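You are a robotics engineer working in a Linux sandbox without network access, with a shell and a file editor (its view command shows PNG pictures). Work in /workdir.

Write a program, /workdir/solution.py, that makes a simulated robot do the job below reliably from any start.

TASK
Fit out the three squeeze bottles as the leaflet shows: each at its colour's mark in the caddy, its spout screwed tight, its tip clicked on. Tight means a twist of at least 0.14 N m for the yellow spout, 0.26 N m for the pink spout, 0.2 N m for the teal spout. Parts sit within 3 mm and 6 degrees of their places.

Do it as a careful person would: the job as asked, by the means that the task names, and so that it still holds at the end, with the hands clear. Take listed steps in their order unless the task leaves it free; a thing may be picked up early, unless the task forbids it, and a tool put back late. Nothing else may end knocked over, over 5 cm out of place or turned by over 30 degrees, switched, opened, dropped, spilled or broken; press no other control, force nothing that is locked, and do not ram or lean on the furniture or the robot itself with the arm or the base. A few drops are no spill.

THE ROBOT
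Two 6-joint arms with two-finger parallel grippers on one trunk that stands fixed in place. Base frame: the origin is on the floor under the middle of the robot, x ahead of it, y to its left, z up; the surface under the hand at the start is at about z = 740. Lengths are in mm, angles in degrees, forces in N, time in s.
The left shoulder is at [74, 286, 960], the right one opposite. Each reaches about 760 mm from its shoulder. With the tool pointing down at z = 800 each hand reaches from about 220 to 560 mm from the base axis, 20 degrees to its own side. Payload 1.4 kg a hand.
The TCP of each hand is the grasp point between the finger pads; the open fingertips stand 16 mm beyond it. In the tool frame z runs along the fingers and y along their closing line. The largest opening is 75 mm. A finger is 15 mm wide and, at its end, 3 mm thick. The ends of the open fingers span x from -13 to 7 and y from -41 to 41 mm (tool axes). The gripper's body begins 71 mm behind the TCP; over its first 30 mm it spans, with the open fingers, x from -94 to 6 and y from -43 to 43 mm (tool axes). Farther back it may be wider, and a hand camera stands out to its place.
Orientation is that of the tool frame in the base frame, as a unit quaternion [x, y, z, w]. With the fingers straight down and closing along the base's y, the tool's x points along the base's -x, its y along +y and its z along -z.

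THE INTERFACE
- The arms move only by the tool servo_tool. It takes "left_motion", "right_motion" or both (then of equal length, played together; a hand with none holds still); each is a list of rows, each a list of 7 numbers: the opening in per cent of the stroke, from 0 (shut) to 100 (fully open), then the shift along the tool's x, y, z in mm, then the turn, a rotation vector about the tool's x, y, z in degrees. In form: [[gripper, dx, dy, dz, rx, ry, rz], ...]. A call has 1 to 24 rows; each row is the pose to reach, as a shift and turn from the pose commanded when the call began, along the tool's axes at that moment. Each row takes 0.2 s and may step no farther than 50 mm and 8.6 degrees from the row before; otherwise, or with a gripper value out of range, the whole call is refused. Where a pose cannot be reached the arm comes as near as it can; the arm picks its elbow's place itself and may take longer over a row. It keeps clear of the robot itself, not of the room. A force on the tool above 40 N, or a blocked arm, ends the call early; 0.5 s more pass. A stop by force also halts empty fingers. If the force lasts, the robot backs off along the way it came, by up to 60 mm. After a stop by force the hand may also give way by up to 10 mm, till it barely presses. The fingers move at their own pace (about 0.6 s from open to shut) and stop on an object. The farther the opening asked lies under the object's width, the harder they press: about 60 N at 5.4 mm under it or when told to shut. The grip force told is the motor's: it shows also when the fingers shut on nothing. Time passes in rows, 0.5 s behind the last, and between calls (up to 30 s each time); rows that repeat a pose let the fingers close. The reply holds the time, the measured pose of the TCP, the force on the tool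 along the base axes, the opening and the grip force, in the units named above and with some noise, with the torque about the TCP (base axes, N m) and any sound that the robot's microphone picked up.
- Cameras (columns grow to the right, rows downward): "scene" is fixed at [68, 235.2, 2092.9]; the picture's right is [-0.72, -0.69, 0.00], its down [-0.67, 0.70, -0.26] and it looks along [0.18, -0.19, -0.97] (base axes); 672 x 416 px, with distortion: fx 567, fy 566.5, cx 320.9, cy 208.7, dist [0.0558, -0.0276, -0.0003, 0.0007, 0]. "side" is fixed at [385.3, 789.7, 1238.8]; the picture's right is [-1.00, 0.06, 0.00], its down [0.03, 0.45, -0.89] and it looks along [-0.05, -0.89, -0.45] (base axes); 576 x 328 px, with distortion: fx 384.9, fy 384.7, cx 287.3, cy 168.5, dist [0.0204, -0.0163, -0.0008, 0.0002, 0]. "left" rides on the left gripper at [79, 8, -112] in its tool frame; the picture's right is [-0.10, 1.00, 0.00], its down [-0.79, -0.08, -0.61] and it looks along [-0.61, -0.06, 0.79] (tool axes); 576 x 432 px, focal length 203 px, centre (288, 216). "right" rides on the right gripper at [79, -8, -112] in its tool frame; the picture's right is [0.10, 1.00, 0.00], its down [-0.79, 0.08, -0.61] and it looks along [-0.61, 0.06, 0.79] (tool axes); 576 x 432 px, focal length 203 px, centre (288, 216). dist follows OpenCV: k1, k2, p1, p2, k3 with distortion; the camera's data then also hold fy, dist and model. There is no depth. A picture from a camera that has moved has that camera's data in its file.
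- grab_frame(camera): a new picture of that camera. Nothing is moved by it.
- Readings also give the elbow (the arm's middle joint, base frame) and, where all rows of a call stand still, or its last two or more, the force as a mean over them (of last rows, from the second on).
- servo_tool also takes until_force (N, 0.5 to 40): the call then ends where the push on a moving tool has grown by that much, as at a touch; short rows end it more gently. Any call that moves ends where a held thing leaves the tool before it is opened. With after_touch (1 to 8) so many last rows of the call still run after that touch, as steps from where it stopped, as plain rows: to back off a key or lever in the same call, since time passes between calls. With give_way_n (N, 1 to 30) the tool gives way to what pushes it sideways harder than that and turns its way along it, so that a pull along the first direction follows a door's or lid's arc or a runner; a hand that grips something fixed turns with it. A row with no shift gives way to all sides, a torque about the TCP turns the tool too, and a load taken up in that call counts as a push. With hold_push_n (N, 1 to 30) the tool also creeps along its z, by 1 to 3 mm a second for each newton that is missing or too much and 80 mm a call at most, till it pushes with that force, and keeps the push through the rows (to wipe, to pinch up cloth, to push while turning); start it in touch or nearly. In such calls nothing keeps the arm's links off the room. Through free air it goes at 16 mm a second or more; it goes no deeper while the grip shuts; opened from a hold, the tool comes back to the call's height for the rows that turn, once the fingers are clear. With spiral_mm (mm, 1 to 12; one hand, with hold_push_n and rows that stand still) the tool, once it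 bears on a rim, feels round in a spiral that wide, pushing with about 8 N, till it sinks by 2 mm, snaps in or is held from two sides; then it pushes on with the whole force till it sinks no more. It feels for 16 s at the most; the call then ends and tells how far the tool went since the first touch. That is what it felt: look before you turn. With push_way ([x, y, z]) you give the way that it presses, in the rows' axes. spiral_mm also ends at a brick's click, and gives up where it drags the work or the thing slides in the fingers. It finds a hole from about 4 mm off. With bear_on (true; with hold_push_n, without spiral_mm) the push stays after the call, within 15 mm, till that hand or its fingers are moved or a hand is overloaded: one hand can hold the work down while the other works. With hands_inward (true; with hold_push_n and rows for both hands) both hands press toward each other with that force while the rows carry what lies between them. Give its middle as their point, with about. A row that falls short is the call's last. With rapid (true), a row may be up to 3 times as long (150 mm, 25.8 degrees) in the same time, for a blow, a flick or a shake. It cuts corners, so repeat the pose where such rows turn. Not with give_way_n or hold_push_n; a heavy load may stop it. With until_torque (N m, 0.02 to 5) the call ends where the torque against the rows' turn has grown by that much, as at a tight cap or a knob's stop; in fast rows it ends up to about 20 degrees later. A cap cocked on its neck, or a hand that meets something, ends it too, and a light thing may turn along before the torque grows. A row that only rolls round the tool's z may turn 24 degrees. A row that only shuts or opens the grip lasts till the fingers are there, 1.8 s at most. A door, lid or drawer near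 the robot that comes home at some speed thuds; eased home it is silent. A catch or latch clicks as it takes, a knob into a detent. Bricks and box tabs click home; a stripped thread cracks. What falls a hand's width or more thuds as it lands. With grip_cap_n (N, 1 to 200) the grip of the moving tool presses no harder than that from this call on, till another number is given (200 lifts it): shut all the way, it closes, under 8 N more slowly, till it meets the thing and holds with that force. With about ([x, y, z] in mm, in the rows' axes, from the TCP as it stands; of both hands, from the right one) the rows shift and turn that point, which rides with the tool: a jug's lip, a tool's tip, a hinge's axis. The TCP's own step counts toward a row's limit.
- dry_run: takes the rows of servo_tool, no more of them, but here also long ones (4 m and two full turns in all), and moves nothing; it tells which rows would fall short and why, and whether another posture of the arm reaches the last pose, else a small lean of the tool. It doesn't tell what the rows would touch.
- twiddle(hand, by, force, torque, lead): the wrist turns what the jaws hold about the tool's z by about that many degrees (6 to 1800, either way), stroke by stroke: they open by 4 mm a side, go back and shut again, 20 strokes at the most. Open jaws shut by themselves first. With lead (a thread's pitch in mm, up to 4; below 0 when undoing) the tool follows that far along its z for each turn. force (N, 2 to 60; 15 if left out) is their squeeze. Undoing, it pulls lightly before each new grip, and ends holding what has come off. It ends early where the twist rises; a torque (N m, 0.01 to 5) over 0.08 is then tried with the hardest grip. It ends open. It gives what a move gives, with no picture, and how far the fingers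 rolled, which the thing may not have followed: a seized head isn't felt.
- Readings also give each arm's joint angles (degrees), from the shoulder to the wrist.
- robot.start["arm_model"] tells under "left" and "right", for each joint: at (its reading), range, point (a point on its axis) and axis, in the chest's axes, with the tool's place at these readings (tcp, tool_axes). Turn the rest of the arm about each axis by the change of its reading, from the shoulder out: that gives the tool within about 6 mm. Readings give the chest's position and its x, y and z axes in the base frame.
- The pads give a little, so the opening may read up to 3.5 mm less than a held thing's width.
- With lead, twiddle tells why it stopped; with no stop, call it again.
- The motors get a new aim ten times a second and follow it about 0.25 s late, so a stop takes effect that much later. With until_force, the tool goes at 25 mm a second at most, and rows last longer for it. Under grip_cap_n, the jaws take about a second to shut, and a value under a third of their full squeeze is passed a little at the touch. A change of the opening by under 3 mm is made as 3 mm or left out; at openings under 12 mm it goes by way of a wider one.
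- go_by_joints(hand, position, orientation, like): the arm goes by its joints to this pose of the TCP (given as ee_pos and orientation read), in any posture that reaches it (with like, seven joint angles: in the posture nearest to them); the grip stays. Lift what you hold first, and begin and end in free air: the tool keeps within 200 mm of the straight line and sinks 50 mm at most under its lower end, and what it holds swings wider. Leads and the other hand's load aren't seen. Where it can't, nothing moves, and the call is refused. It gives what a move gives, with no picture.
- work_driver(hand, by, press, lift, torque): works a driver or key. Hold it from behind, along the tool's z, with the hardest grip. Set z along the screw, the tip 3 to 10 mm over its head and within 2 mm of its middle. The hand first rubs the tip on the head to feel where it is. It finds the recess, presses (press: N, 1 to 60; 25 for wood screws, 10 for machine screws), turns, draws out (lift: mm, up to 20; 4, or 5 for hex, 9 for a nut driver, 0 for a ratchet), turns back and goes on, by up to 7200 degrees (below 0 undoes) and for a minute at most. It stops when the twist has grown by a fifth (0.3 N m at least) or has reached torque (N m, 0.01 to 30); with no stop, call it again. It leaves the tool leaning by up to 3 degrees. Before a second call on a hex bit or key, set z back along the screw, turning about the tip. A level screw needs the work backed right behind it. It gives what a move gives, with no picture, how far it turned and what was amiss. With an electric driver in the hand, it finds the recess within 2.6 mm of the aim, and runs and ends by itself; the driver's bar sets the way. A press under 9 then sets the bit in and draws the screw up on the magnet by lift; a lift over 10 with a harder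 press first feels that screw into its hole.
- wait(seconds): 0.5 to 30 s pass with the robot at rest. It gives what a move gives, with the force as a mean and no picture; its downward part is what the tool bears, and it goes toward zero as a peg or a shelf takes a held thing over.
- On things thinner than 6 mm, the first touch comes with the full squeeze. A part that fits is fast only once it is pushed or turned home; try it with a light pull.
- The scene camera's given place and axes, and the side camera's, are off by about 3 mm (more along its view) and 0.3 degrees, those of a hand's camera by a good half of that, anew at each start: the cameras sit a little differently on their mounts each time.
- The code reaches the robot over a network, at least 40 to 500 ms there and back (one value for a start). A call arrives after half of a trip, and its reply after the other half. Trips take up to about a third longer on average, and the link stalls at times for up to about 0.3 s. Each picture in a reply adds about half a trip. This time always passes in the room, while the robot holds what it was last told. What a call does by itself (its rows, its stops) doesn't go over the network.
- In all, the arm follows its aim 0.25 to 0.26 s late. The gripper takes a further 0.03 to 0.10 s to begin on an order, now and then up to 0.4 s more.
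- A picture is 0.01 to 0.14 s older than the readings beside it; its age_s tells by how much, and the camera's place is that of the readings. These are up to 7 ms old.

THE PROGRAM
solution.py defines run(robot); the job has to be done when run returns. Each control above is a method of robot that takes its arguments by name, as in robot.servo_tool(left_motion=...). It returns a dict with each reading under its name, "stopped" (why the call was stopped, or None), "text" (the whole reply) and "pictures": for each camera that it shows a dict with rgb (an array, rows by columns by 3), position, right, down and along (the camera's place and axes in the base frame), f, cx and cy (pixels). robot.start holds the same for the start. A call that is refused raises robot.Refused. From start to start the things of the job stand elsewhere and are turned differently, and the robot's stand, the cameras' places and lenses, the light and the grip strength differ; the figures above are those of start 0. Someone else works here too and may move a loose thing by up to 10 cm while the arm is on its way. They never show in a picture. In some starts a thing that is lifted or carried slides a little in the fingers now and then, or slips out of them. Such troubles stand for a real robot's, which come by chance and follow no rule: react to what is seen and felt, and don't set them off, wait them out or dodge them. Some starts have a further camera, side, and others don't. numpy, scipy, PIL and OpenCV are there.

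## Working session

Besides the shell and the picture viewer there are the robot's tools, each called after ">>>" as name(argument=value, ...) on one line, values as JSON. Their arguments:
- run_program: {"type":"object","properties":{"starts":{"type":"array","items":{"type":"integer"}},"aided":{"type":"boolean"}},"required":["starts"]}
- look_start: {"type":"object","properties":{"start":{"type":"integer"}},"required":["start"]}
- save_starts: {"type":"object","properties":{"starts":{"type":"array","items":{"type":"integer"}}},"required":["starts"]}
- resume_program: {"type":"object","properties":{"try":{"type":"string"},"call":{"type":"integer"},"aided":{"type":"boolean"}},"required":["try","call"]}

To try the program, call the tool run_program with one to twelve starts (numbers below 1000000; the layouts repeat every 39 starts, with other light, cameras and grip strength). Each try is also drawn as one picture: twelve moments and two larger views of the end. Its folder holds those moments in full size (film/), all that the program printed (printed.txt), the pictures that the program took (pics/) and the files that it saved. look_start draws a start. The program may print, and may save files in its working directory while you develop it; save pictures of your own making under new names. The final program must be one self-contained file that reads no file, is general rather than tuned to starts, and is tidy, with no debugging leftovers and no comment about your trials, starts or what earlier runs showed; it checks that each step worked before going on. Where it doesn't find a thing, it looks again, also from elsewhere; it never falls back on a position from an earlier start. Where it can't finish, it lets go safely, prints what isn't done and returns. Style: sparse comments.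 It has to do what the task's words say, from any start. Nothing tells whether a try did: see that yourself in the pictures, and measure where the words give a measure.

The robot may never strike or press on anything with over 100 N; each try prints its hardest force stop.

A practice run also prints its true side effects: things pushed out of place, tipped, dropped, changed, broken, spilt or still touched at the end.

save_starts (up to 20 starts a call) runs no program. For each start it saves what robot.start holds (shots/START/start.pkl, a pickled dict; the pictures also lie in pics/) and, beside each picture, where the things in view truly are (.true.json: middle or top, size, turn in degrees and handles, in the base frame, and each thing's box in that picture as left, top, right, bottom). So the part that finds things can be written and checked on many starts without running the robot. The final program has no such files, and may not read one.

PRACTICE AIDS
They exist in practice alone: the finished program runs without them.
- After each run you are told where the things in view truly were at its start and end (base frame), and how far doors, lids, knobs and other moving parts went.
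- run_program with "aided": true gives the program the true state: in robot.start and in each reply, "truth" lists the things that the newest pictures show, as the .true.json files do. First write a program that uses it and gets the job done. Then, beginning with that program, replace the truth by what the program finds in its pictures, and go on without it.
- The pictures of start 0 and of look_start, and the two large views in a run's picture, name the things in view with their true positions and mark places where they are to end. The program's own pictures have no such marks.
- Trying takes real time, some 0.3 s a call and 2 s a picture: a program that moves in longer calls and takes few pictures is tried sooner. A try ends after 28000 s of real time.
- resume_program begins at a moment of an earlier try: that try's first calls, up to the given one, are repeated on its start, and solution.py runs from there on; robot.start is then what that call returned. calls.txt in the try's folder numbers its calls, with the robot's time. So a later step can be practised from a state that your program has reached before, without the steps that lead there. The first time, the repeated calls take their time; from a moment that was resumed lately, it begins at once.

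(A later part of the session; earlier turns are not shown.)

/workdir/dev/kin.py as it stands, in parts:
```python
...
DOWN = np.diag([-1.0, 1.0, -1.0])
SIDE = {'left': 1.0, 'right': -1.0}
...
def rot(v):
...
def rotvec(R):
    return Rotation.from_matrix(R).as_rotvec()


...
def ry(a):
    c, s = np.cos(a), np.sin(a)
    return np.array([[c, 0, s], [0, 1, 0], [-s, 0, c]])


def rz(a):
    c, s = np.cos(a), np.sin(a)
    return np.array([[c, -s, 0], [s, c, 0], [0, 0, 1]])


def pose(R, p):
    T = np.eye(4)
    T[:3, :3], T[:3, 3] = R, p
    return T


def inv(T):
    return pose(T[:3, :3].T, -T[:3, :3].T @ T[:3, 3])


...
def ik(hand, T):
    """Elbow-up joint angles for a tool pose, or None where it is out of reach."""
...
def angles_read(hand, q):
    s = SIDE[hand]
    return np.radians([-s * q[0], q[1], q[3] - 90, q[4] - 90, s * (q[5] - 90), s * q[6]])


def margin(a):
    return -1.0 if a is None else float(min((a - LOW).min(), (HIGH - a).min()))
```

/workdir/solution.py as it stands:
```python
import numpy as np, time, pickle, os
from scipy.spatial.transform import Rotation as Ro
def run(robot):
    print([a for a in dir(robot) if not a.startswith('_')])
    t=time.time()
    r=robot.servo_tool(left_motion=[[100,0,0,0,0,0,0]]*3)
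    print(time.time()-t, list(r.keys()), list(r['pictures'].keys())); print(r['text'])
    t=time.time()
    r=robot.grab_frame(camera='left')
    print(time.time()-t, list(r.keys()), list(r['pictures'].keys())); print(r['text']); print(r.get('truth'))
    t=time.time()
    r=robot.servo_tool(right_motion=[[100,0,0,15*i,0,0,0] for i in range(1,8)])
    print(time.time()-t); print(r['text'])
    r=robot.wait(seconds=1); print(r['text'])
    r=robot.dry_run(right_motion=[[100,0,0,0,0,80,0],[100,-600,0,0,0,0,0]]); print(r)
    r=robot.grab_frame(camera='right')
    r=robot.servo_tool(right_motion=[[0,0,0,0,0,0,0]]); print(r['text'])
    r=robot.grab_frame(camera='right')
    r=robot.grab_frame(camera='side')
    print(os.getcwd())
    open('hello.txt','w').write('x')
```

```bash
cd /workdir/dev; cat > x_base.py <<'E'
import pickle
np.set_printoptions(precision=2, suppress=True, linewidth=170)
LOG = []
def read(r, h):
    return pose(Rotation.from_quat(r[h + '_orientation']).as_matrix(), r[h + '_ee_pos'])
def tool(p, lean=0, head=0, roll=0):
    return pose(rz(np.radians(head)) @ ry(-np.radians(lean)) @ DOWN @ rz(np.radians(roll)), p)
class X:
    def __init__(s, robot):
        s.robot = robot; s.r = robot.start
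        s.cmd = {h: read(s.r, h) for h in SIDE}; s.g = {h: 100 for h in SIDE}
        LOG.append(('start', None, robot.start))
    def call(s, name, **k):
        r = getattr(s.robot, name)(**k)
        if 'left_ee_pos' in r: s.r = r
        LOG.append((name, dict(k, cmd=dict(s.cmd)), r))
        return r
    def rows(s, h, Ts, g=None, **k):
        if g is not None: s.g[h] = g
        for i in range(0, len(Ts), 24):
            part = Ts[i:i + 24]
            rows = []
            for T in part:
                D = inv(s.cmd[h]) @ T
                rows.append([s.g[h], *map(float, D[:3, 3]), *map(float, np.degrees(rotvec(D[:3, :3])))])
            s.cmd[h] = part[-1]
            r = s.call('servo_tool', **{h + '_motion': rows}, **k)
            if r['stopped']: print('STOPPED', r['stopped']); break
        return r
    def line(s, h, T, step=40, hold=0, **k):
        A = s.cmd[h]; w = rotvec(A[:3, :3].T @ T[:3, :3]); d = T[:3, 3] - A[:3, 3]
        n = int(max(1, np.ceil(np.linalg.norm(d) / step), np.ceil(np.degrees(np.linalg.norm(w)) / 8)))
        return s.rows(h, [pose(A[:3, :3] @ rot(w * i / n), A[:3, 3] + d * i / n) for i in range(1, n + 1)] + [T] * hold, **k)
    def err(s, h):
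        M = read(s.r, h); C = s.cmd[h]
        a = ik(h, C)
        return np.r_[M[:3, 3] - C[:3, 3], np.degrees(rotvec(M[:3, :3] @ C[:3, :3].T))], np.degrees(angles_read(h, s.r[h + '_joint angles']) - a) if a is not None else None
    def save(s):
        pickle.dump(LOG, open('log.pkl', 'wb'))
E
cat > x1.py <<'E'
def run(robot):
    x = X(robot)
    try:
        P = {'right': [([300,-260,960],0,0,0),([380,-150,950],0,20,0),([380,-150,950],0,20,-60),([380,-150,950],0,20,60),([420,-60,940],20,30,0),([330,-200,860],0,0,0),([290,-210,815],0,0,0),([290,-210,815],0,0,70),([330,-70,830],0,30,0),
               ([340,-80,800],0,30,-40),([420,-60,850],0,30,0),([420,-60,850],0,30,-80),([420,-60,850],30,30,0),([400,-200,830],40,20,0),([430,-330,810],20,0,0),([430,-330,810],0,0,80),([330,-250,900],-15,0,0),([300,-330,950],0,0,0)],
             'left': [([300,200,960],0,-20,0),([380,150,950],0,-20,60),([380,150,950],0,-20,-60),([330,190,900],0,0,0),([420,260,900],20,0,0),([420,290,830],0,0,0),([430,300,830],30,0,0),([420,60,940],30,-30,0),([400,0,860],0,-40,0),([400,0,860],0,-40,70),([280,30,810],0,-40,0),([300,60,950],0,-40,0)]}
        for h in ['right', 'left']:
            for p in P[h]:
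                T = tool(*p)
                if margin(ik(h, T)) < 0.01: print('skip', p); continue
                x.line(h, T); e0 = x.err(h)
                x.call('wait', seconds=0.5); e1 = x.err(h)
                print(h, p, e0[0], e1[0], e1[1], x.r[h + '_wrist_force'])
                x.call('grab_frame', camera=h)
            if h == 'right':
                for ax in [0, 1, 2]:
                    for k in range(5):
                        T = x.cmd[h].copy(); T[ax, 3] += 2 if k < 3 else -2
                        m0 = read(x.r, h); x.line(h, T, hold=2)
                        print('step', ax, k, read(x.r, h)[:3, 3] - m0[:3, 3], x.err(h)[1])
                x.call('grab_frame', camera='side')
        x.call('grab_frame', camera='scene')
    finally:
        x.save()
E
cat kin.py x_base.py x1.py > ../solution.py
```

```text
(no output)
```

>>> run_program(starts=[0,39], aided=true)

```text
start 0: the program ran to its end; ended at 132 s after 107 calls; force stops 0; side effects: none; picture: runs/004_start0/film.png
truly, at the start (base frame, mm): bottle caddy middle [400.0, -40.0, 767.0], turned -90.0 degrees; yellow squeeze bottle middle [454.0, 122.0, 801.0], turned -151.0 degrees; pink squeeze bottle middle [406.0, 293.0, 761.0], turned 179.0 degrees; teal squeeze bottle middle [318.0, 195.0, 801.0], turned -54.0 degrees; yellow spout middle [427.0, -355.0, 752.0], turned -172.0 degrees; yellow tip middle [343.0, -88.0, 755.0], turned 38.0 degrees; pink spout middle [291.0, -210.0, 765.0], turned -63.0 degrees; pink tip middle [267.0, 32.0, 755.0], turned 21.0 degrees; teal spout middle [431.0, -196.0, 765.0], turned 67.0 degrees; teal tip middle [287.0, -63.0, 755.0], turned 59.0 degrees; bottle board middle [365.0, -40.0, 744.0], turned -90.0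 degrees; bottle leaflet middle [666.0, -72.0, 873.0], turned -105.0 degrees
truly, at the end (base frame, mm): bottle caddy middle [400.0, -40.0, 767.0], turned -90.0 degrees; yellow squeeze bottle middle [454.0, 122.0, 801.0], turned -151.0 degrees; pink squeeze bottle middle [406.0, 293.0, 761.0], turned 179.0 degrees; teal squeeze bottle middle [318.0, 195.0, 801.0], turned -54.0 degrees; yellow spout middle [427.0, -355.0, 752.0], turned -172.0 degrees; yellow tip middle [343.0, -88.0, 755.0], turned 38.0 degrees; pink spout middle [291.0, -210.0, 765.0], turned -63.0 degrees; pink tip middle [267.0, 32.0, 755.0], turned 21.0 degrees; teal spout middle [431.0, -196.0, 765.0], turned 67.0 degrees; teal tip middle [287.0, -63.0, 755.0], turned 59.0 degrees; bottle board middle [365.0, -40.0, 744.0], turned -90.0 degrees; bottle leaflet middle [666.0, -72.0, 873.0], turned -105.0 degrees
-64.9 ]
step 1 3 [ 0.  -0.2  0. ] [ 22.99 -34.82  21.91  14.41   2.9  -65.39]
step 1 4 [ 0.3 -0.2  0.2] [ 23.09 -34.96  21.95  14.41   2.9  -65.69]
step 2 0 [-0.2 -0.1  0.1] [ 23.09 -34.9   22.35  14.05   2.9  -65.69]
step 2 1 [-0.7 -0.1  0. ] [ 23.19 -34.85  22.75  13.7    2.9  -65.69]
step 2 2 [-1.7 -0.9  0.2] [ 23.09 -34.8   23.16  13.75   2.9  -65.59]
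step 2 3 [0.2 0.1 0.2] [ 23.19 -35.05  22.75  14.1    2.8  -65.59]
step 2 4 [ 0.3  0.1 -0.2] [ 23.19 -35.1   22.35  14.45   2.8  -65.69]
left ([300, 200, 960], 0, -20, 0) [-0.5  -3.1  -2.1   1.28  1.29  3.43] [ 2.2   0.4  -1.6   1.06  0.74  0.42] [-0.06  1.4  -1.08  0.69  0.6   0.46] [3.2, -1.5, 1.0]
left ([380, 150, 950], 0, -20, 60) [-0.4   2.4   1.6  -0.   -0.9   3.07] [ 0.3   2.9   2.1   0.14 -0.72  1.03] [ 0.24 -0.74  0.52 -0.37  0.5   0.76] [-3.2, 1.9, -1.8]
left ([380, 150, 950], 0, -20, -60) [-1.1   0.4  -4.5   1.02  1.22 -3.27] [-0.4  -0.8  -4.7   0.87  1.29 -0.99] [-0.41  1.73 -1.18  1.04  0.5  -0.59] [3.3, -1.5, 0.3]
left ([330, 190, 900], 0, 0, 0) [-2.9  -0.8  -3.5   1.26  1.95  2.87] [ 0.7  -0.6  -4.3   0.92  1.03  0.46] [-0.19  1.58 -0.86  0.48  0.5   0.69] [2.4, -1.5, -0.2]
left ([420, 260, 900], 20, 0, 0) [-7.9  -4.7  -6.5  -0.54  3.43  1.07] [ 0.1  -3.4  -6.4  -0.38  1.36  0.17] [-0.28  1.62 -0.8   0.46 -0.36  0.57] [3.0, -0.8, -0.2]
left ([420, 290, 830], 0, 0, 0) [ 3.6  -1.1  -0.1   0.69 -2.06  0.57] [-0.9  -0.8   1.2   0.57 -0.8   0.11] [-0.38 -0.96  1.17 -1.01  0.6   0.38] [-3.0, -0.1, -0.3]
left ([430, 300, 830], 30, 0, 0) [-15.1   -1.4  -10.     0.38   5.29   0.34] [-1.3  -1.5  -5.6   0.3   1.76  0.2 ] [-0.5   1.5  -1.11  1.31  0.6   0.4 ] [3.3, -0.6, 0.5]
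left ([420, 60, 940], 30, -30, 0) [ 5.3  -2.2   5.9  -1.73 -2.16 -0.33] [-0.6  -0.1   2.6  -0.47 -0.39 -0.46] [ 0.12 -0.77  0.59 -0.49 -0.46 -0.37] [-2.3, 2.2, -1.2]
left ([400, 0, 860], 0, -40, 0) [ 7.1  -3.8  -0.1  -1.15 -2.14  0.74] [ 2.3   0.6   5.2  -0.1  -0.94  0.59] [ 0.1  -0.84  0.25 -0.21  0.6   0.5 ] [-3.9, 3.9, -0.4]
left ([400, 0, 860], 0, -40, 70) [ -3.     6.   -11.     1.94   1.22   3.17] [ 0.    3.9  -9.6   1.45  0.73  0.62] [ 0.21  1.53 -0.33  0.3   0.4   0.49] [2.2, -2.3, -0.1]
left ([280, 30, 810], 0, -40, 0) [-0.2   5.4  -7.1   1.55  0.9  -0.86] [-0.7   4.6  -7.    1.51  0.79 -0.13] [ 0.22  1.49 -0.3   0.5   0.3  -0.32] [2.0, -2.0, -1.3]
left ([300, 60, 950], 0, -40, 0) [  3.3   -6.   -12.9   -0.13  -0.69   0.59] [ -2.3    0.4  -10.1    1.25   0.76   0.23] [-0.37  1.09  1.07 -0.66  0.4   0.57] [-0.3, 0.0, 0.0]

start 39: the program ran to its end; ended at 147 s after 107 calls; force stops 0; side effects: none; picture: runs/004_start39/film.png
truly, at the start (base frame, mm): bottle caddy middle [400.0, -40.0, 767.0], turned -90.0 degrees; yellow squeeze bottle middle [454.0, 122.0, 801.0], turned -151.0 degrees; pink squeeze bottle middle [406.0, 293.0, 761.0], turned 179.0 degrees; teal squeeze bottle middle [318.0, 195.0, 801.0], turned -54.0 degrees; yellow spout middle [428.0, -355.0, 752.0], turned -172.0 degrees; yellow tip middle [343.0, -88.0, 755.0], turned 38.0 degrees; pink spout middle [291.0, -210.0, 765.0], turned -63.0 degrees; pink tip middle [267.0, 32.0, 755.0], turned 21.0 degrees; teal spout middle [431.0, -196.0, 765.0], turned 67.0 degrees; teal tip middle [287.0, -63.0, 755.0], turned 59.0 degrees; bottle board middle [365.0, -40.0, 744.0], turned -90.0 degrees; bottle leaflet middle [666.0, -72.0, 873.0], turned -105.0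 degrees
truly, at the end (base frame, mm): bottle caddy middle [400.0, -40.0, 767.0], turned -90.0 degrees; yellow squeeze bottle middle [454.0, 122.0, 801.0], turned -151.0 degrees; pink squeeze bottle middle [406.0, 293.0, 761.0], turned 179.0 degrees; teal squeeze bottle middle [318.0, 195.0, 801.0], turned -54.0 degrees; yellow spout middle [428.0, -355.0, 752.0], turned -172.0 degrees; yellow tip middle [343.0, -88.0, 755.0], turned 38.0 degrees; pink spout middle [291.0, -210.0, 765.0], turned -63.0 degrees; pink tip middle [267.0, 32.0, 755.0], turned 21.0 degrees; teal spout middle [431.0, -196.0, 765.0], turned 67.0 degrees; teal tip middle [287.0, -63.0, 755.0], turned 59.0 degrees; bottle board middle [365.0, -40.0, 744.0], turned -90.0 degrees; bottle leaflet middle [666.0, -72.0, 873.0], turned -105.0 degrees
 -17.89 -30.9  -95.5 ]
step 1 3 [ 0.  -0.1  0.2] [ 46.49 -23.62  42.41 -17.89 -30.9  -95.89]
step 1 4 [0. 0. 0.] [ 46.89 -23.66  42.45 -17.89 -30.9  -96.29]
step 2 0 [-0.4  0.1  0.2] [ 46.99 -23.7   42.85 -18.15 -30.9  -96.39]
step 2 1 [-2.3  0.1  0.5] [ 47.59 -23.75  43.15 -17.8  -30.9  -96.99]
step 2 2 [-1.3 -0.6  0.8] [ 47.79 -23.9   43.56 -17.75 -30.9  -97.39]
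step 2 3 [0.2 0.2 0. ] [ 47.79 -23.95  43.15 -17.3  -30.9  -97.49]
step 2 4 [ 0.3 -0.2 -0.1] [ 47.59 -24.    42.75 -16.95 -30.9  -97.39]
left ([300, 200, 960], 0, -20, 0) [-2.2  -2.   -0.7   1.39  1.27  2.86] [ 1.3  -0.4  -1.2   0.82  0.67  0.3 ] [-0.16  1.2  -0.88  0.59  0.5   0.46] [1.6, -1.3, 2.1]
left ([380, 150, 950], 0, -20, 60) [-1.6   3.3   1.5   0.07 -0.81  3.07] [ 0.2   3.1   2.4   0.07 -0.81  0.87] [ 0.24 -0.84  0.62 -0.37  0.4   0.56] [-0.3, 1.1, -1.2]
left ([380, 150, 950], 0, -20, -60) [-1.5   0.4  -4.7   0.8   1.15 -3.38] [-0.4  -0.7  -4.9   0.95  1.08 -1.1 ] [-0.41  1.53 -1.08  0.84  0.5  -0.69] [3.4, -1.5, 0.3]
left ([330, 190, 900], 0, 0, 0) [-3.2   0.2  -2.    1.15  1.95  2.63] [ 0.8   0.7  -3.    0.8   0.8   0.34] [ 0.01  1.18 -0.76  0.58  0.5   0.29] [3.1, -1.3, 0.5]
left ([420, 260, 900], 20, 0, 0) [-7.3  -3.2  -5.5  -0.42  3.32  1.09] [ 0.8  -2.3  -4.3  -0.27  1.36  0.19] [-0.18  1.52 -1.1   0.86 -0.26  0.47] [3.2, -0.8, 0.2]
left ([420, 290, 830], 0, 0, 0) [ 2.7  -1.4   1.4   0.69 -2.06  0.57] [-1.1  -1.2   3.6   0.46 -0.69  0.11] [-0.38 -1.16  0.97 -0.51  0.4   0.48] [-4.4, -0.4, 1.0]
left ([430, 300, 830], 30, 0, 0) [-15.3   -1.8   -9.4    0.3    5.18   0.2 ] [-1.3  -1.7  -5.    0.33  1.62  0.09] [-0.5   1.3  -1.01  1.31  0.5   0.3 ] [3.4, 0.0, -0.7]
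left ([420, 60, 940], 30, -30, 0) [ 4.3  -2.    6.1  -1.75 -2.27 -0.32] [-1.6   0.    2.3  -0.76 -0.72 -0.66] [ 0.02 -1.17  1.29 -1.19 -0.46 -0.47] [-2.5, 2.4, -1.2]
left ([400, 0, 860], 0, -40, 0) [13.4  -7.    0.9  -2.38 -3.53  1.06] [ 2.2   1.7   4.3  -0.06 -0.83  0.74] [ 0.2  -0.94  0.85 -0.51  0.5   0.4 ] [-3.6, 4.0, -0.6]
left ([400, 0, 860], 0, -40, 70) [ -0.7    5.9  -10.3    1.82   1.     3.17] [ 0.8   4.6  -9.9   1.73  0.93  1.1 ] [ 0.41  2.13 -1.43  1.1   0.5   0.79] [4.0, -3.6, 0.5]
left ([280, 30, 810], 0, -40, 0) [ 1.1   8.6  -5.4   2.11  1.43 -2.71] [ 2.5   3.9  -6.1   1.21  0.66 -0.35] [ 0.52  1.49 -0.8   0.6   0.3  -0.72] [2.8, -1.7, -1.2]
left ([300, 60, 950], 0, -40, 0) [  4.1   -6.2  -12.1   -0.31  -0.86   0.38] [-2.2   0.8  -9.3   1.21  0.66  0.12] [-0.37  0.99  0.97 -0.56  0.4   0.37] [0.0, -0.7, -1.3]
```

```bash
cd /workdir; ls runs; cat runs/004_start0/printed.txt
```

```text
003_start0
004_start0
004_start39
right ([300, -260, 960], 0, 0, 0) [-1.3   4.    1.5   0.23  1.6  -1.03] [ 1.2   3.1   0.1   0.34  0.92 -0.11] [ 0.28  1.1  -1.05  0.75  0.5  -0.38] [1.3, 1.8, 1.6]
right ([380, -150, 950], 0, 20, 0) [ 0.4   0.3   2.6   1.14 -1.19 -1.36] [-2.9  -0.7   3.8   0.72 -0.11 -0.66] [-0.25 -1.07  0.7  -0.04  0.5  -0.45] [-3.6, -1.6, -1.9]
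right ([380, -150, 950], 0, 20, -60) [-2.   -0.5  -5.   -0.2   1.48 -2.91] [-0.2   0.3  -4.5   0.03  1.22 -0.87] [-0.24  1.16 -0.58  0.43  0.6  -0.56] [3.2, 1.8, 0.8]
right ([380, -150, 950], 0, 20, 60) [-2.3   1.6  -4.9   0.08  1.56  3.17] [-0.9   2.9  -4.5   0.11  1.3   0.74] [ 0.31  1.43 -0.78  0.64  0.5   0.39] [4.3, 1.4, -0.1]
right ([420, -60, 940], 20, 30, 0) [-5.   -8.3   5.6  -0.14  0.65 -2.85] [-3.4  -7.9   4.2  -0.54  0.11 -1.15] [-0.53 -1.35  0.86  0.86 -0.49 -0.5 ] [-3.1, -2.1, -1.0]
right ([330, -200, 860], 0, 0, 0) [-3.2   0.2  -3.7  -1.26  1.49  1.6 ] [-1.1   1.2  -4.   -0.8   0.8   0.69] [ 0.63  1.13 -0.45  0.22 -0.6   0.07] [3.2, 1.2, -0.6]
right ([290, -210, 815], 0, 0, 0) [-8.7  -4.   -1.4  -1.6   2.98  0.57] [ 0.3  -1.2  -2.4  -0.8   0.69  0.46] [ 0.22  1.11 -0.64  0.42 -0.5   0.28] [1.8, 0.8, -1.2]
right ([290, -210, 815], 0, 0, 70) [-1.6  -0.6  -2.3  -0.68  1.03  3.26] [-0.8  -0.2  -2.6  -0.84  1.    0.78] [ 0.37  1.26 -0.89  0.73 -0.6   0.43] [2.0, 0.9, -1.3]
right ([330, -70, 830], 0, 30, 0) [-0.8  -4.7   2.9   0.66 -1.13 -5.29] [-2.1  -6.8   2.9   0.29 -0.63 -4.12] [-0.98 -2.14  2.64 -1.2  -0.2  -3.22] [-3.0, -1.4, -0.7]
right ([340, -80, 800], 0, 30, -40) [-11.6    3.    32.9    0.5   -0.51 -43.51] [-11.7    3.1   33.1    0.5   -0.51 -43.29] [ -3.23  -4.5   -1.11   4.9   -0.1  -40.07] [-2.8, -1.7, 0.0]
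right ([420, -60, 850], 0, 30, 0) [-17.5  -54.2   32.5    0.85  -1.35 -40.32] [-19.6  -55.1   32.7    0.3   -0.65 -41.71] [ -8.55 -16.31  20.51  -4.89  -0.3  -33.15] [-3.4, -1.6, -0.6]
right ([420, -60, 850], 0, 30, -80) [-19.   -57.3   26.4   -0.81   0.28 -45.58] [-17.3  -57.7   26.4   -0.81   0.28 -43.57] [ -7.4   -5.79   3.86   2.73  -0.3  -36.3 ] [3.1, 1.6, -0.1]
right ([420, -60, 850], 30, 30, 0) [-20.8  -56.3   23.    -1.81   2.13 -39.81] [-18.7  -56.3   23.3   -0.9    1.44 -42.37] [ -1.42  -6.3    1.57  14.07 -18.04 -37.53] [3.1, 1.0, 0.0]
right ([400, -200, 830], 40, 20, 0) [-110.9    -4.     26.7    -1.44    2.41  -41.21] [-107.6    -4.3    28.1    -0.48    1.15  -42.18] [ 20.95 -19.39   6.51  30.4  -35.62 -55.19] [2.4, 0.5, -0.3]
right ([430, -330, 810], 20, 0, 0) [-192.4     7.7    32.9    -0.88   -2.9   -44.43] [-196.3     9.6    31.9    -0.08   -1.23  -42.78] [  1.84 -47.5   39.02  11.61 -14.75 -42.45] [0.9, 1.7, 0.1]
right ([430, -330, 810], 0, 0, 80) [-202.9     7.7    29.3    -0.92   -0.91  -40.66] [-202.9     8.4    29.2    -0.62   -0.55  -41.85] [-10.71 -52.31  52.91  -1.2   -0.6  -31.19] [-1.4, 0.8, -0.5]
right ([330, -250, 900], -15, 0, 0) [-123.     53.2    26.4    -0.71   -0.83  -44.09] [-125.3    53.2    26.7    -0.72   -0.51  -43.24] [  4.79 -35.    33.78  -5.24   9.43 -47.56] [-1.2, -0.8, -0.3]
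right ([300, -330, 950], 0, 0, 0) [-150.4   107.9    24.7     3.05    1.88  -41.97] [-153.2   105.7    24.7     2.11    2.23  -42.44] [ 23.33 -35.67  21.44  14.73   2.9  -65.63] [1.4, -0.3, 0.9]
step 0 0 [ 0.2 -0.1 -0.2] [ 23.19 -36.    21.9   14.61   2.9  -65.59]
step 0 1 [ 0.7 -1.5 -0.4] [ 22.55 -36.43  22.36  14.57   2.9  -65.15]
step 0 2 [ 1.  -1.8 -0.5] [ 21.61 -36.56  22.82  14.54   2.9  -64.11]
step 0 3 [-0.3  0.2  0. ] [ 21.75 -36.13  22.36  14.57   2.9  -64.15]
step 0 4 [-0.6  1.   0. ] [ 22.29 -35.8   22.    14.61   2.9  -64.69]
step 1 0 [-0.3  1.2 -0.2] [ 22.39 -35.66  21.95  14.61   2.9  -64.79]
step 1 1 [-0.3  1.1 -0.5] [ 22.49 -35.22  21.91  14.61   2.9  -64.89]
step 1 2 [ 0.2  1.1 -0.8] [ 22.7  -34.78  21.87  14.31   2.9  -64.9 ]
step 1 3 [ 0.  -0.2  0. ] [ 22.99 -34.82  21.91  14.41   2.9  -65.39]
step 1 4 [ 0.3 -0.2  0.2] [ 23.09 -34.96  21.95  14.41   2.9  -65.69]
step 2 0 [-0.2 -0.1  0.1] [ 23.09 -34.9   22.35  14.05   2.9  -65.69]
step 2 1 [-0.7 -0.1  0. ] [ 23.19 -34.85  22.75  13.7    2.9  -65.69]
step 2 2 [-1.7 -0.9  0.2] [ 23.09 -34.8   23.16  13.75   2.9  -65.59]
step 2 3 [0.2 0.1 0.2] [ 23.19 -35.05  22.75  14.1    2.8  -65.59]
step 2 4 [ 0.3  0.1 -0.2] [ 23.19 -35.1   22.35  14.45   2.8  -65.69]
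left ([300, 200, 960], 0, -20, 0) [-0.5  -3.1  -2.1   1.28  1.29  3.43] [ 2.2   0.4  -1.6   1.06  0.74  0.42] [-0.06  1.4  -1.08  0.69  0.6   0.46] [3.2, -1.5, 1.0]
left ([380, 150, 950], 0, -20, 60) [-0.4   2.4   1.6  -0.   -0.9   3.07] [ 0.3   2.9   2.1   0.14 -0.72  1.03] [ 0.24 -0.74  0.52 -0.37  0.5   0.76] [-3.2, 1.9, -1.8]
left ([380, 150, 950], 0, -20, -60) [-1.1   0.4  -4.5   1.02  1.22 -3.27] [-0.4  -0.8  -4.7   0.87  1.29 -0.99] [-0.41  1.73 -1.18  1.04  0.5  -0.59] [3.3, -1.5, 0.3]
left ([330, 190, 900], 0, 0, 0) [-2.9  -0.8  -3.5   1.26  1.95  2.87] [ 0.7  -0.6  -4.3   0.92  1.03  0.46] [-0.19  1.58 -0.86  0.48  0.5   0.69] [2.4, -1.5, -0.2]
left ([420, 260, 900], 20, 0, 0) [-7.9  -4.7  -6.5  -0.54  3.43  1.07] [ 0.1  -3.4  -6.4  -0.38  1.36  0.17] [-0.28  1.62 -0.8   0.46 -0.36  0.57] [3.0, -0.8, -0.2]
left ([420, 290, 830], 0, 0, 0) [ 3.6  -1.1  -0.1   0.69 -2.06  0.57] [-0.9  -0.8   1.2   0.57 -0.8   0.11] [-0.38 -0.96  1.17 -1.01  0.6   0.38] [-3.0, -0.1, -0.3]
left ([430, 300, 830], 30, 0, 0) [-15.1   -1.4  -10.     0.38   5.29   0.34] [-1.3  -1.5  -5.6   0.3   1.76  0.2 ] [-0.5   1.5  -1.11  1.31  0.6   0.4 ] [3.3, -0.6, 0.5]
left ([420, 60, 940], 30, -30, 0) [ 5.3  -2.2   5.9  -1.73 -2.16 -0.33] [-0.6  -0.1   2.6  -0.47 -0.39 -0.46] [ 0.12 -0.77  0.59 -0.49 -0.46 -0.37] [-2.3, 2.2, -1.2]
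left ([400, 0, 860], 0, -40, 0) [ 7.1  -3.8  -0.1  -1.15 -2.14  0.74] [ 2.3   0.6   5.2  -0.1  -0.94  0.59] [ 0.1  -0.84  0.25 -0.21  0.6   0.5 ] [-3.9, 3.9, -0.4]
left ([400, 0, 860], 0, -40, 70) [ -3.     6.   -11.     1.94   1.22   3.17] [ 0.    3.9  -9.6   1.45  0.73  0.62] [ 0.21  1.53 -0.33  0.3   0.4   0.49] [2.2, -2.3, -0.1]
left ([280, 30, 810], 0, -40, 0) [-0.2   5.4  -7.1   1.55  0.9  -0.86] [-0.7   4.6  -7.    1.51  0.79 -0.13] [ 0.22  1.49 -0.3   0.5   0.3  -0.32] [2.0, -2.0, -1.3]
left ([300, 60, 950], 0, -40, 0) [  3.3   -6.   -12.9   -0.13  -0.69   0.59] [ -2.3    0.4  -10.1    1.25   0.76   0.23] [-0.37  1.09  1.07 -0.66  0.4   0.57] [-0.3, 0.0, 0.0]
```

```bash
cd /workdir/dev; cat > t1.py <<'E'
import pickle,cv2
from kin import *
L=pickle.load(open('../runs/004_start0/log.pkl','rb'))
keys=set()
for i,(n,k,r) in enumerate(L):
    for a in r:
        if a not in keys: keys.add(a); print(i,n,a, r[a] if i>1 and a not in('truth','pictures') else '')
ims=[r['pictures'][k['camera']]['rgb'][:,:,::-1] for n,k,r in L if n=='grab_frame']
print(len(ims))
sel=[6,7,9,13,24,26]
cv2.imwrite('../v1.png',np.vstack([np.hstack([ims[j][:300] for j in sel[i:i+3]]) for i in (0,3)]))
E
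python3 t1.py | tail -8
```

```text
0 start arm_model 
1 servo_tool right joints allow a turn about the tool's z of 
2 wait left_mean force [0.0, 0.1, 0.05]
2 wait right_mean force [2.37, 0.97, 0.94]
3 grab_frame taken 
25 servo_tool right hand out of reach, approached as far as the arm can row 13 (row 13: the arm would meet the other arm; short by 5.0 mm and 3.0 degrees)
71 servo_tool left joints allow a turn about the tool's z of [120.0, -120.0]
32
```

View /workdir/v1.png

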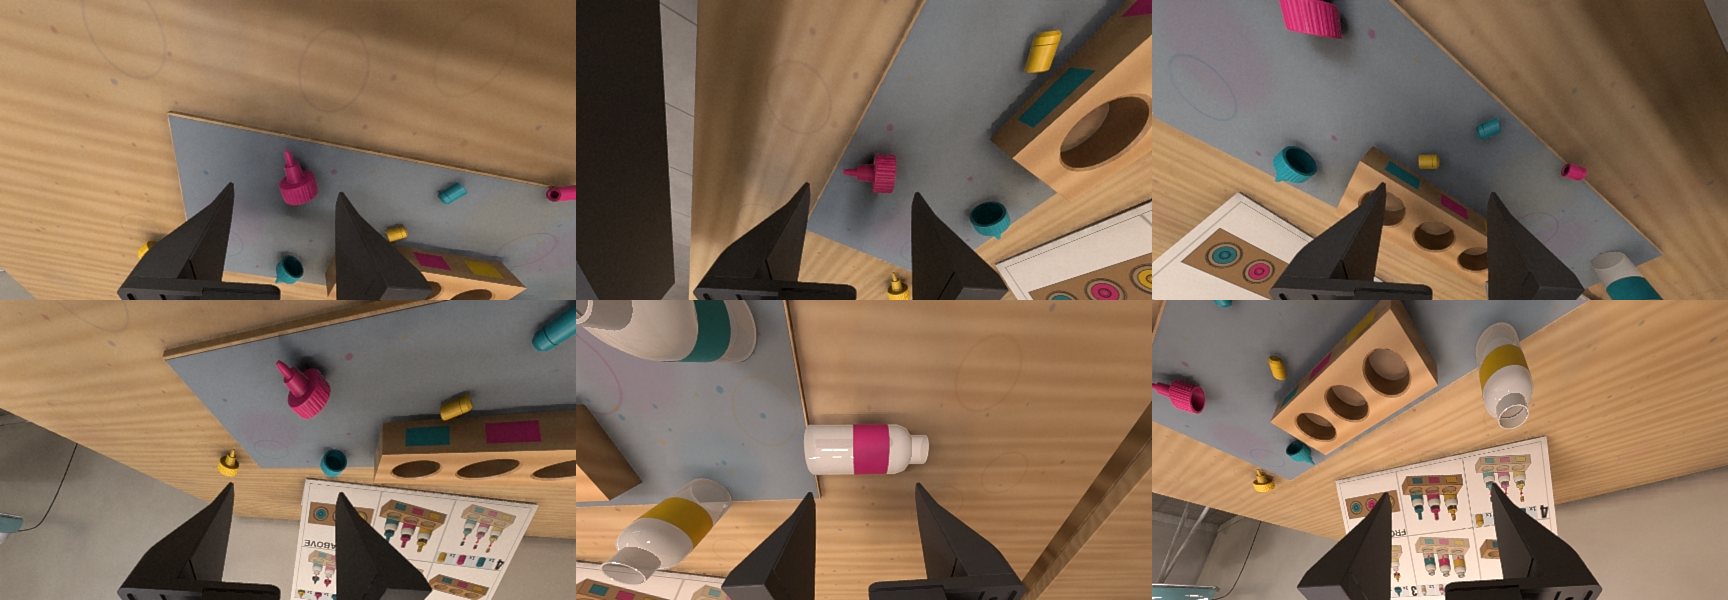

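```bash
cd /workdir/dev; cat > t2.py <<'E'
import pickle,cv2
from kin import *
def proj(p,P):
    R=np.array([p['right'],p['down'],p['along']]);c=(P-p['position'])@R.T
    return np.c_[p['cx']+p['f']*c[:,0]/c[:,2],p['cy']+p['f']*c[:,1]/c[:,2]],c[:,2]
out=[]
for run in ['004_start0','004_start39']:
  L=pickle.load(open(f'../runs/{run}/log.pkl','rb'))
  ps=[r['pictures'][k['camera']] for n,k,r in L if n=='grab_frame']
  for j in [1,4,26]:
    p=ps[j];im=p['rgb'][:,:,::-1].copy()
    for c,s,z in [((365,-40),(100,280),749),((400,-40),(36,100),785)]:
        C=np.array([[c[0]+a*s[0],c[1]+b*s[1],z] for a,b in[(1,1),(1,-1),(-1,-1),(-1,1),(1,1)]],float)
        P=np.vstack([np.linspace(C[i],C[i+1],60) for i in range(4)])
        uv,d=proj(p,P)
        for u in uv[d>20]: cv2.circle(im,(int(u[0]),int(u[1])),1,(0,255,0),-1)
    out.append(im[:320])
cv2.imwrite('../v1.png',np.vstack([np.hstack(out[:3]),np.hstack(out[3:])]))
L=pickle.load(open(f'../runs/004_start0/log.pkl','rb'))
ps=[r['pictures'][k['camera']]['rgb'][:,:,::-1] for n,k,r in L if n=='grab_frame']
def z(j,x,y,w=80): return cv2.resize(ps[j][y-40:y+40,x-w//2:x+w//2],None,fx=5,fy=5,interpolation=cv2.INTER_CUBIC)
cv2.imwrite('../v2.png',np.vstack([np.hstack([z(7,298,174),z(6,297,180),z(7,465,52),z(7,412,220)]),np.hstack([z(24,290,150,160),z(26,232,72),z(26,358,100)])]))
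E
python3 t2.py
```

```text
(no output)
```

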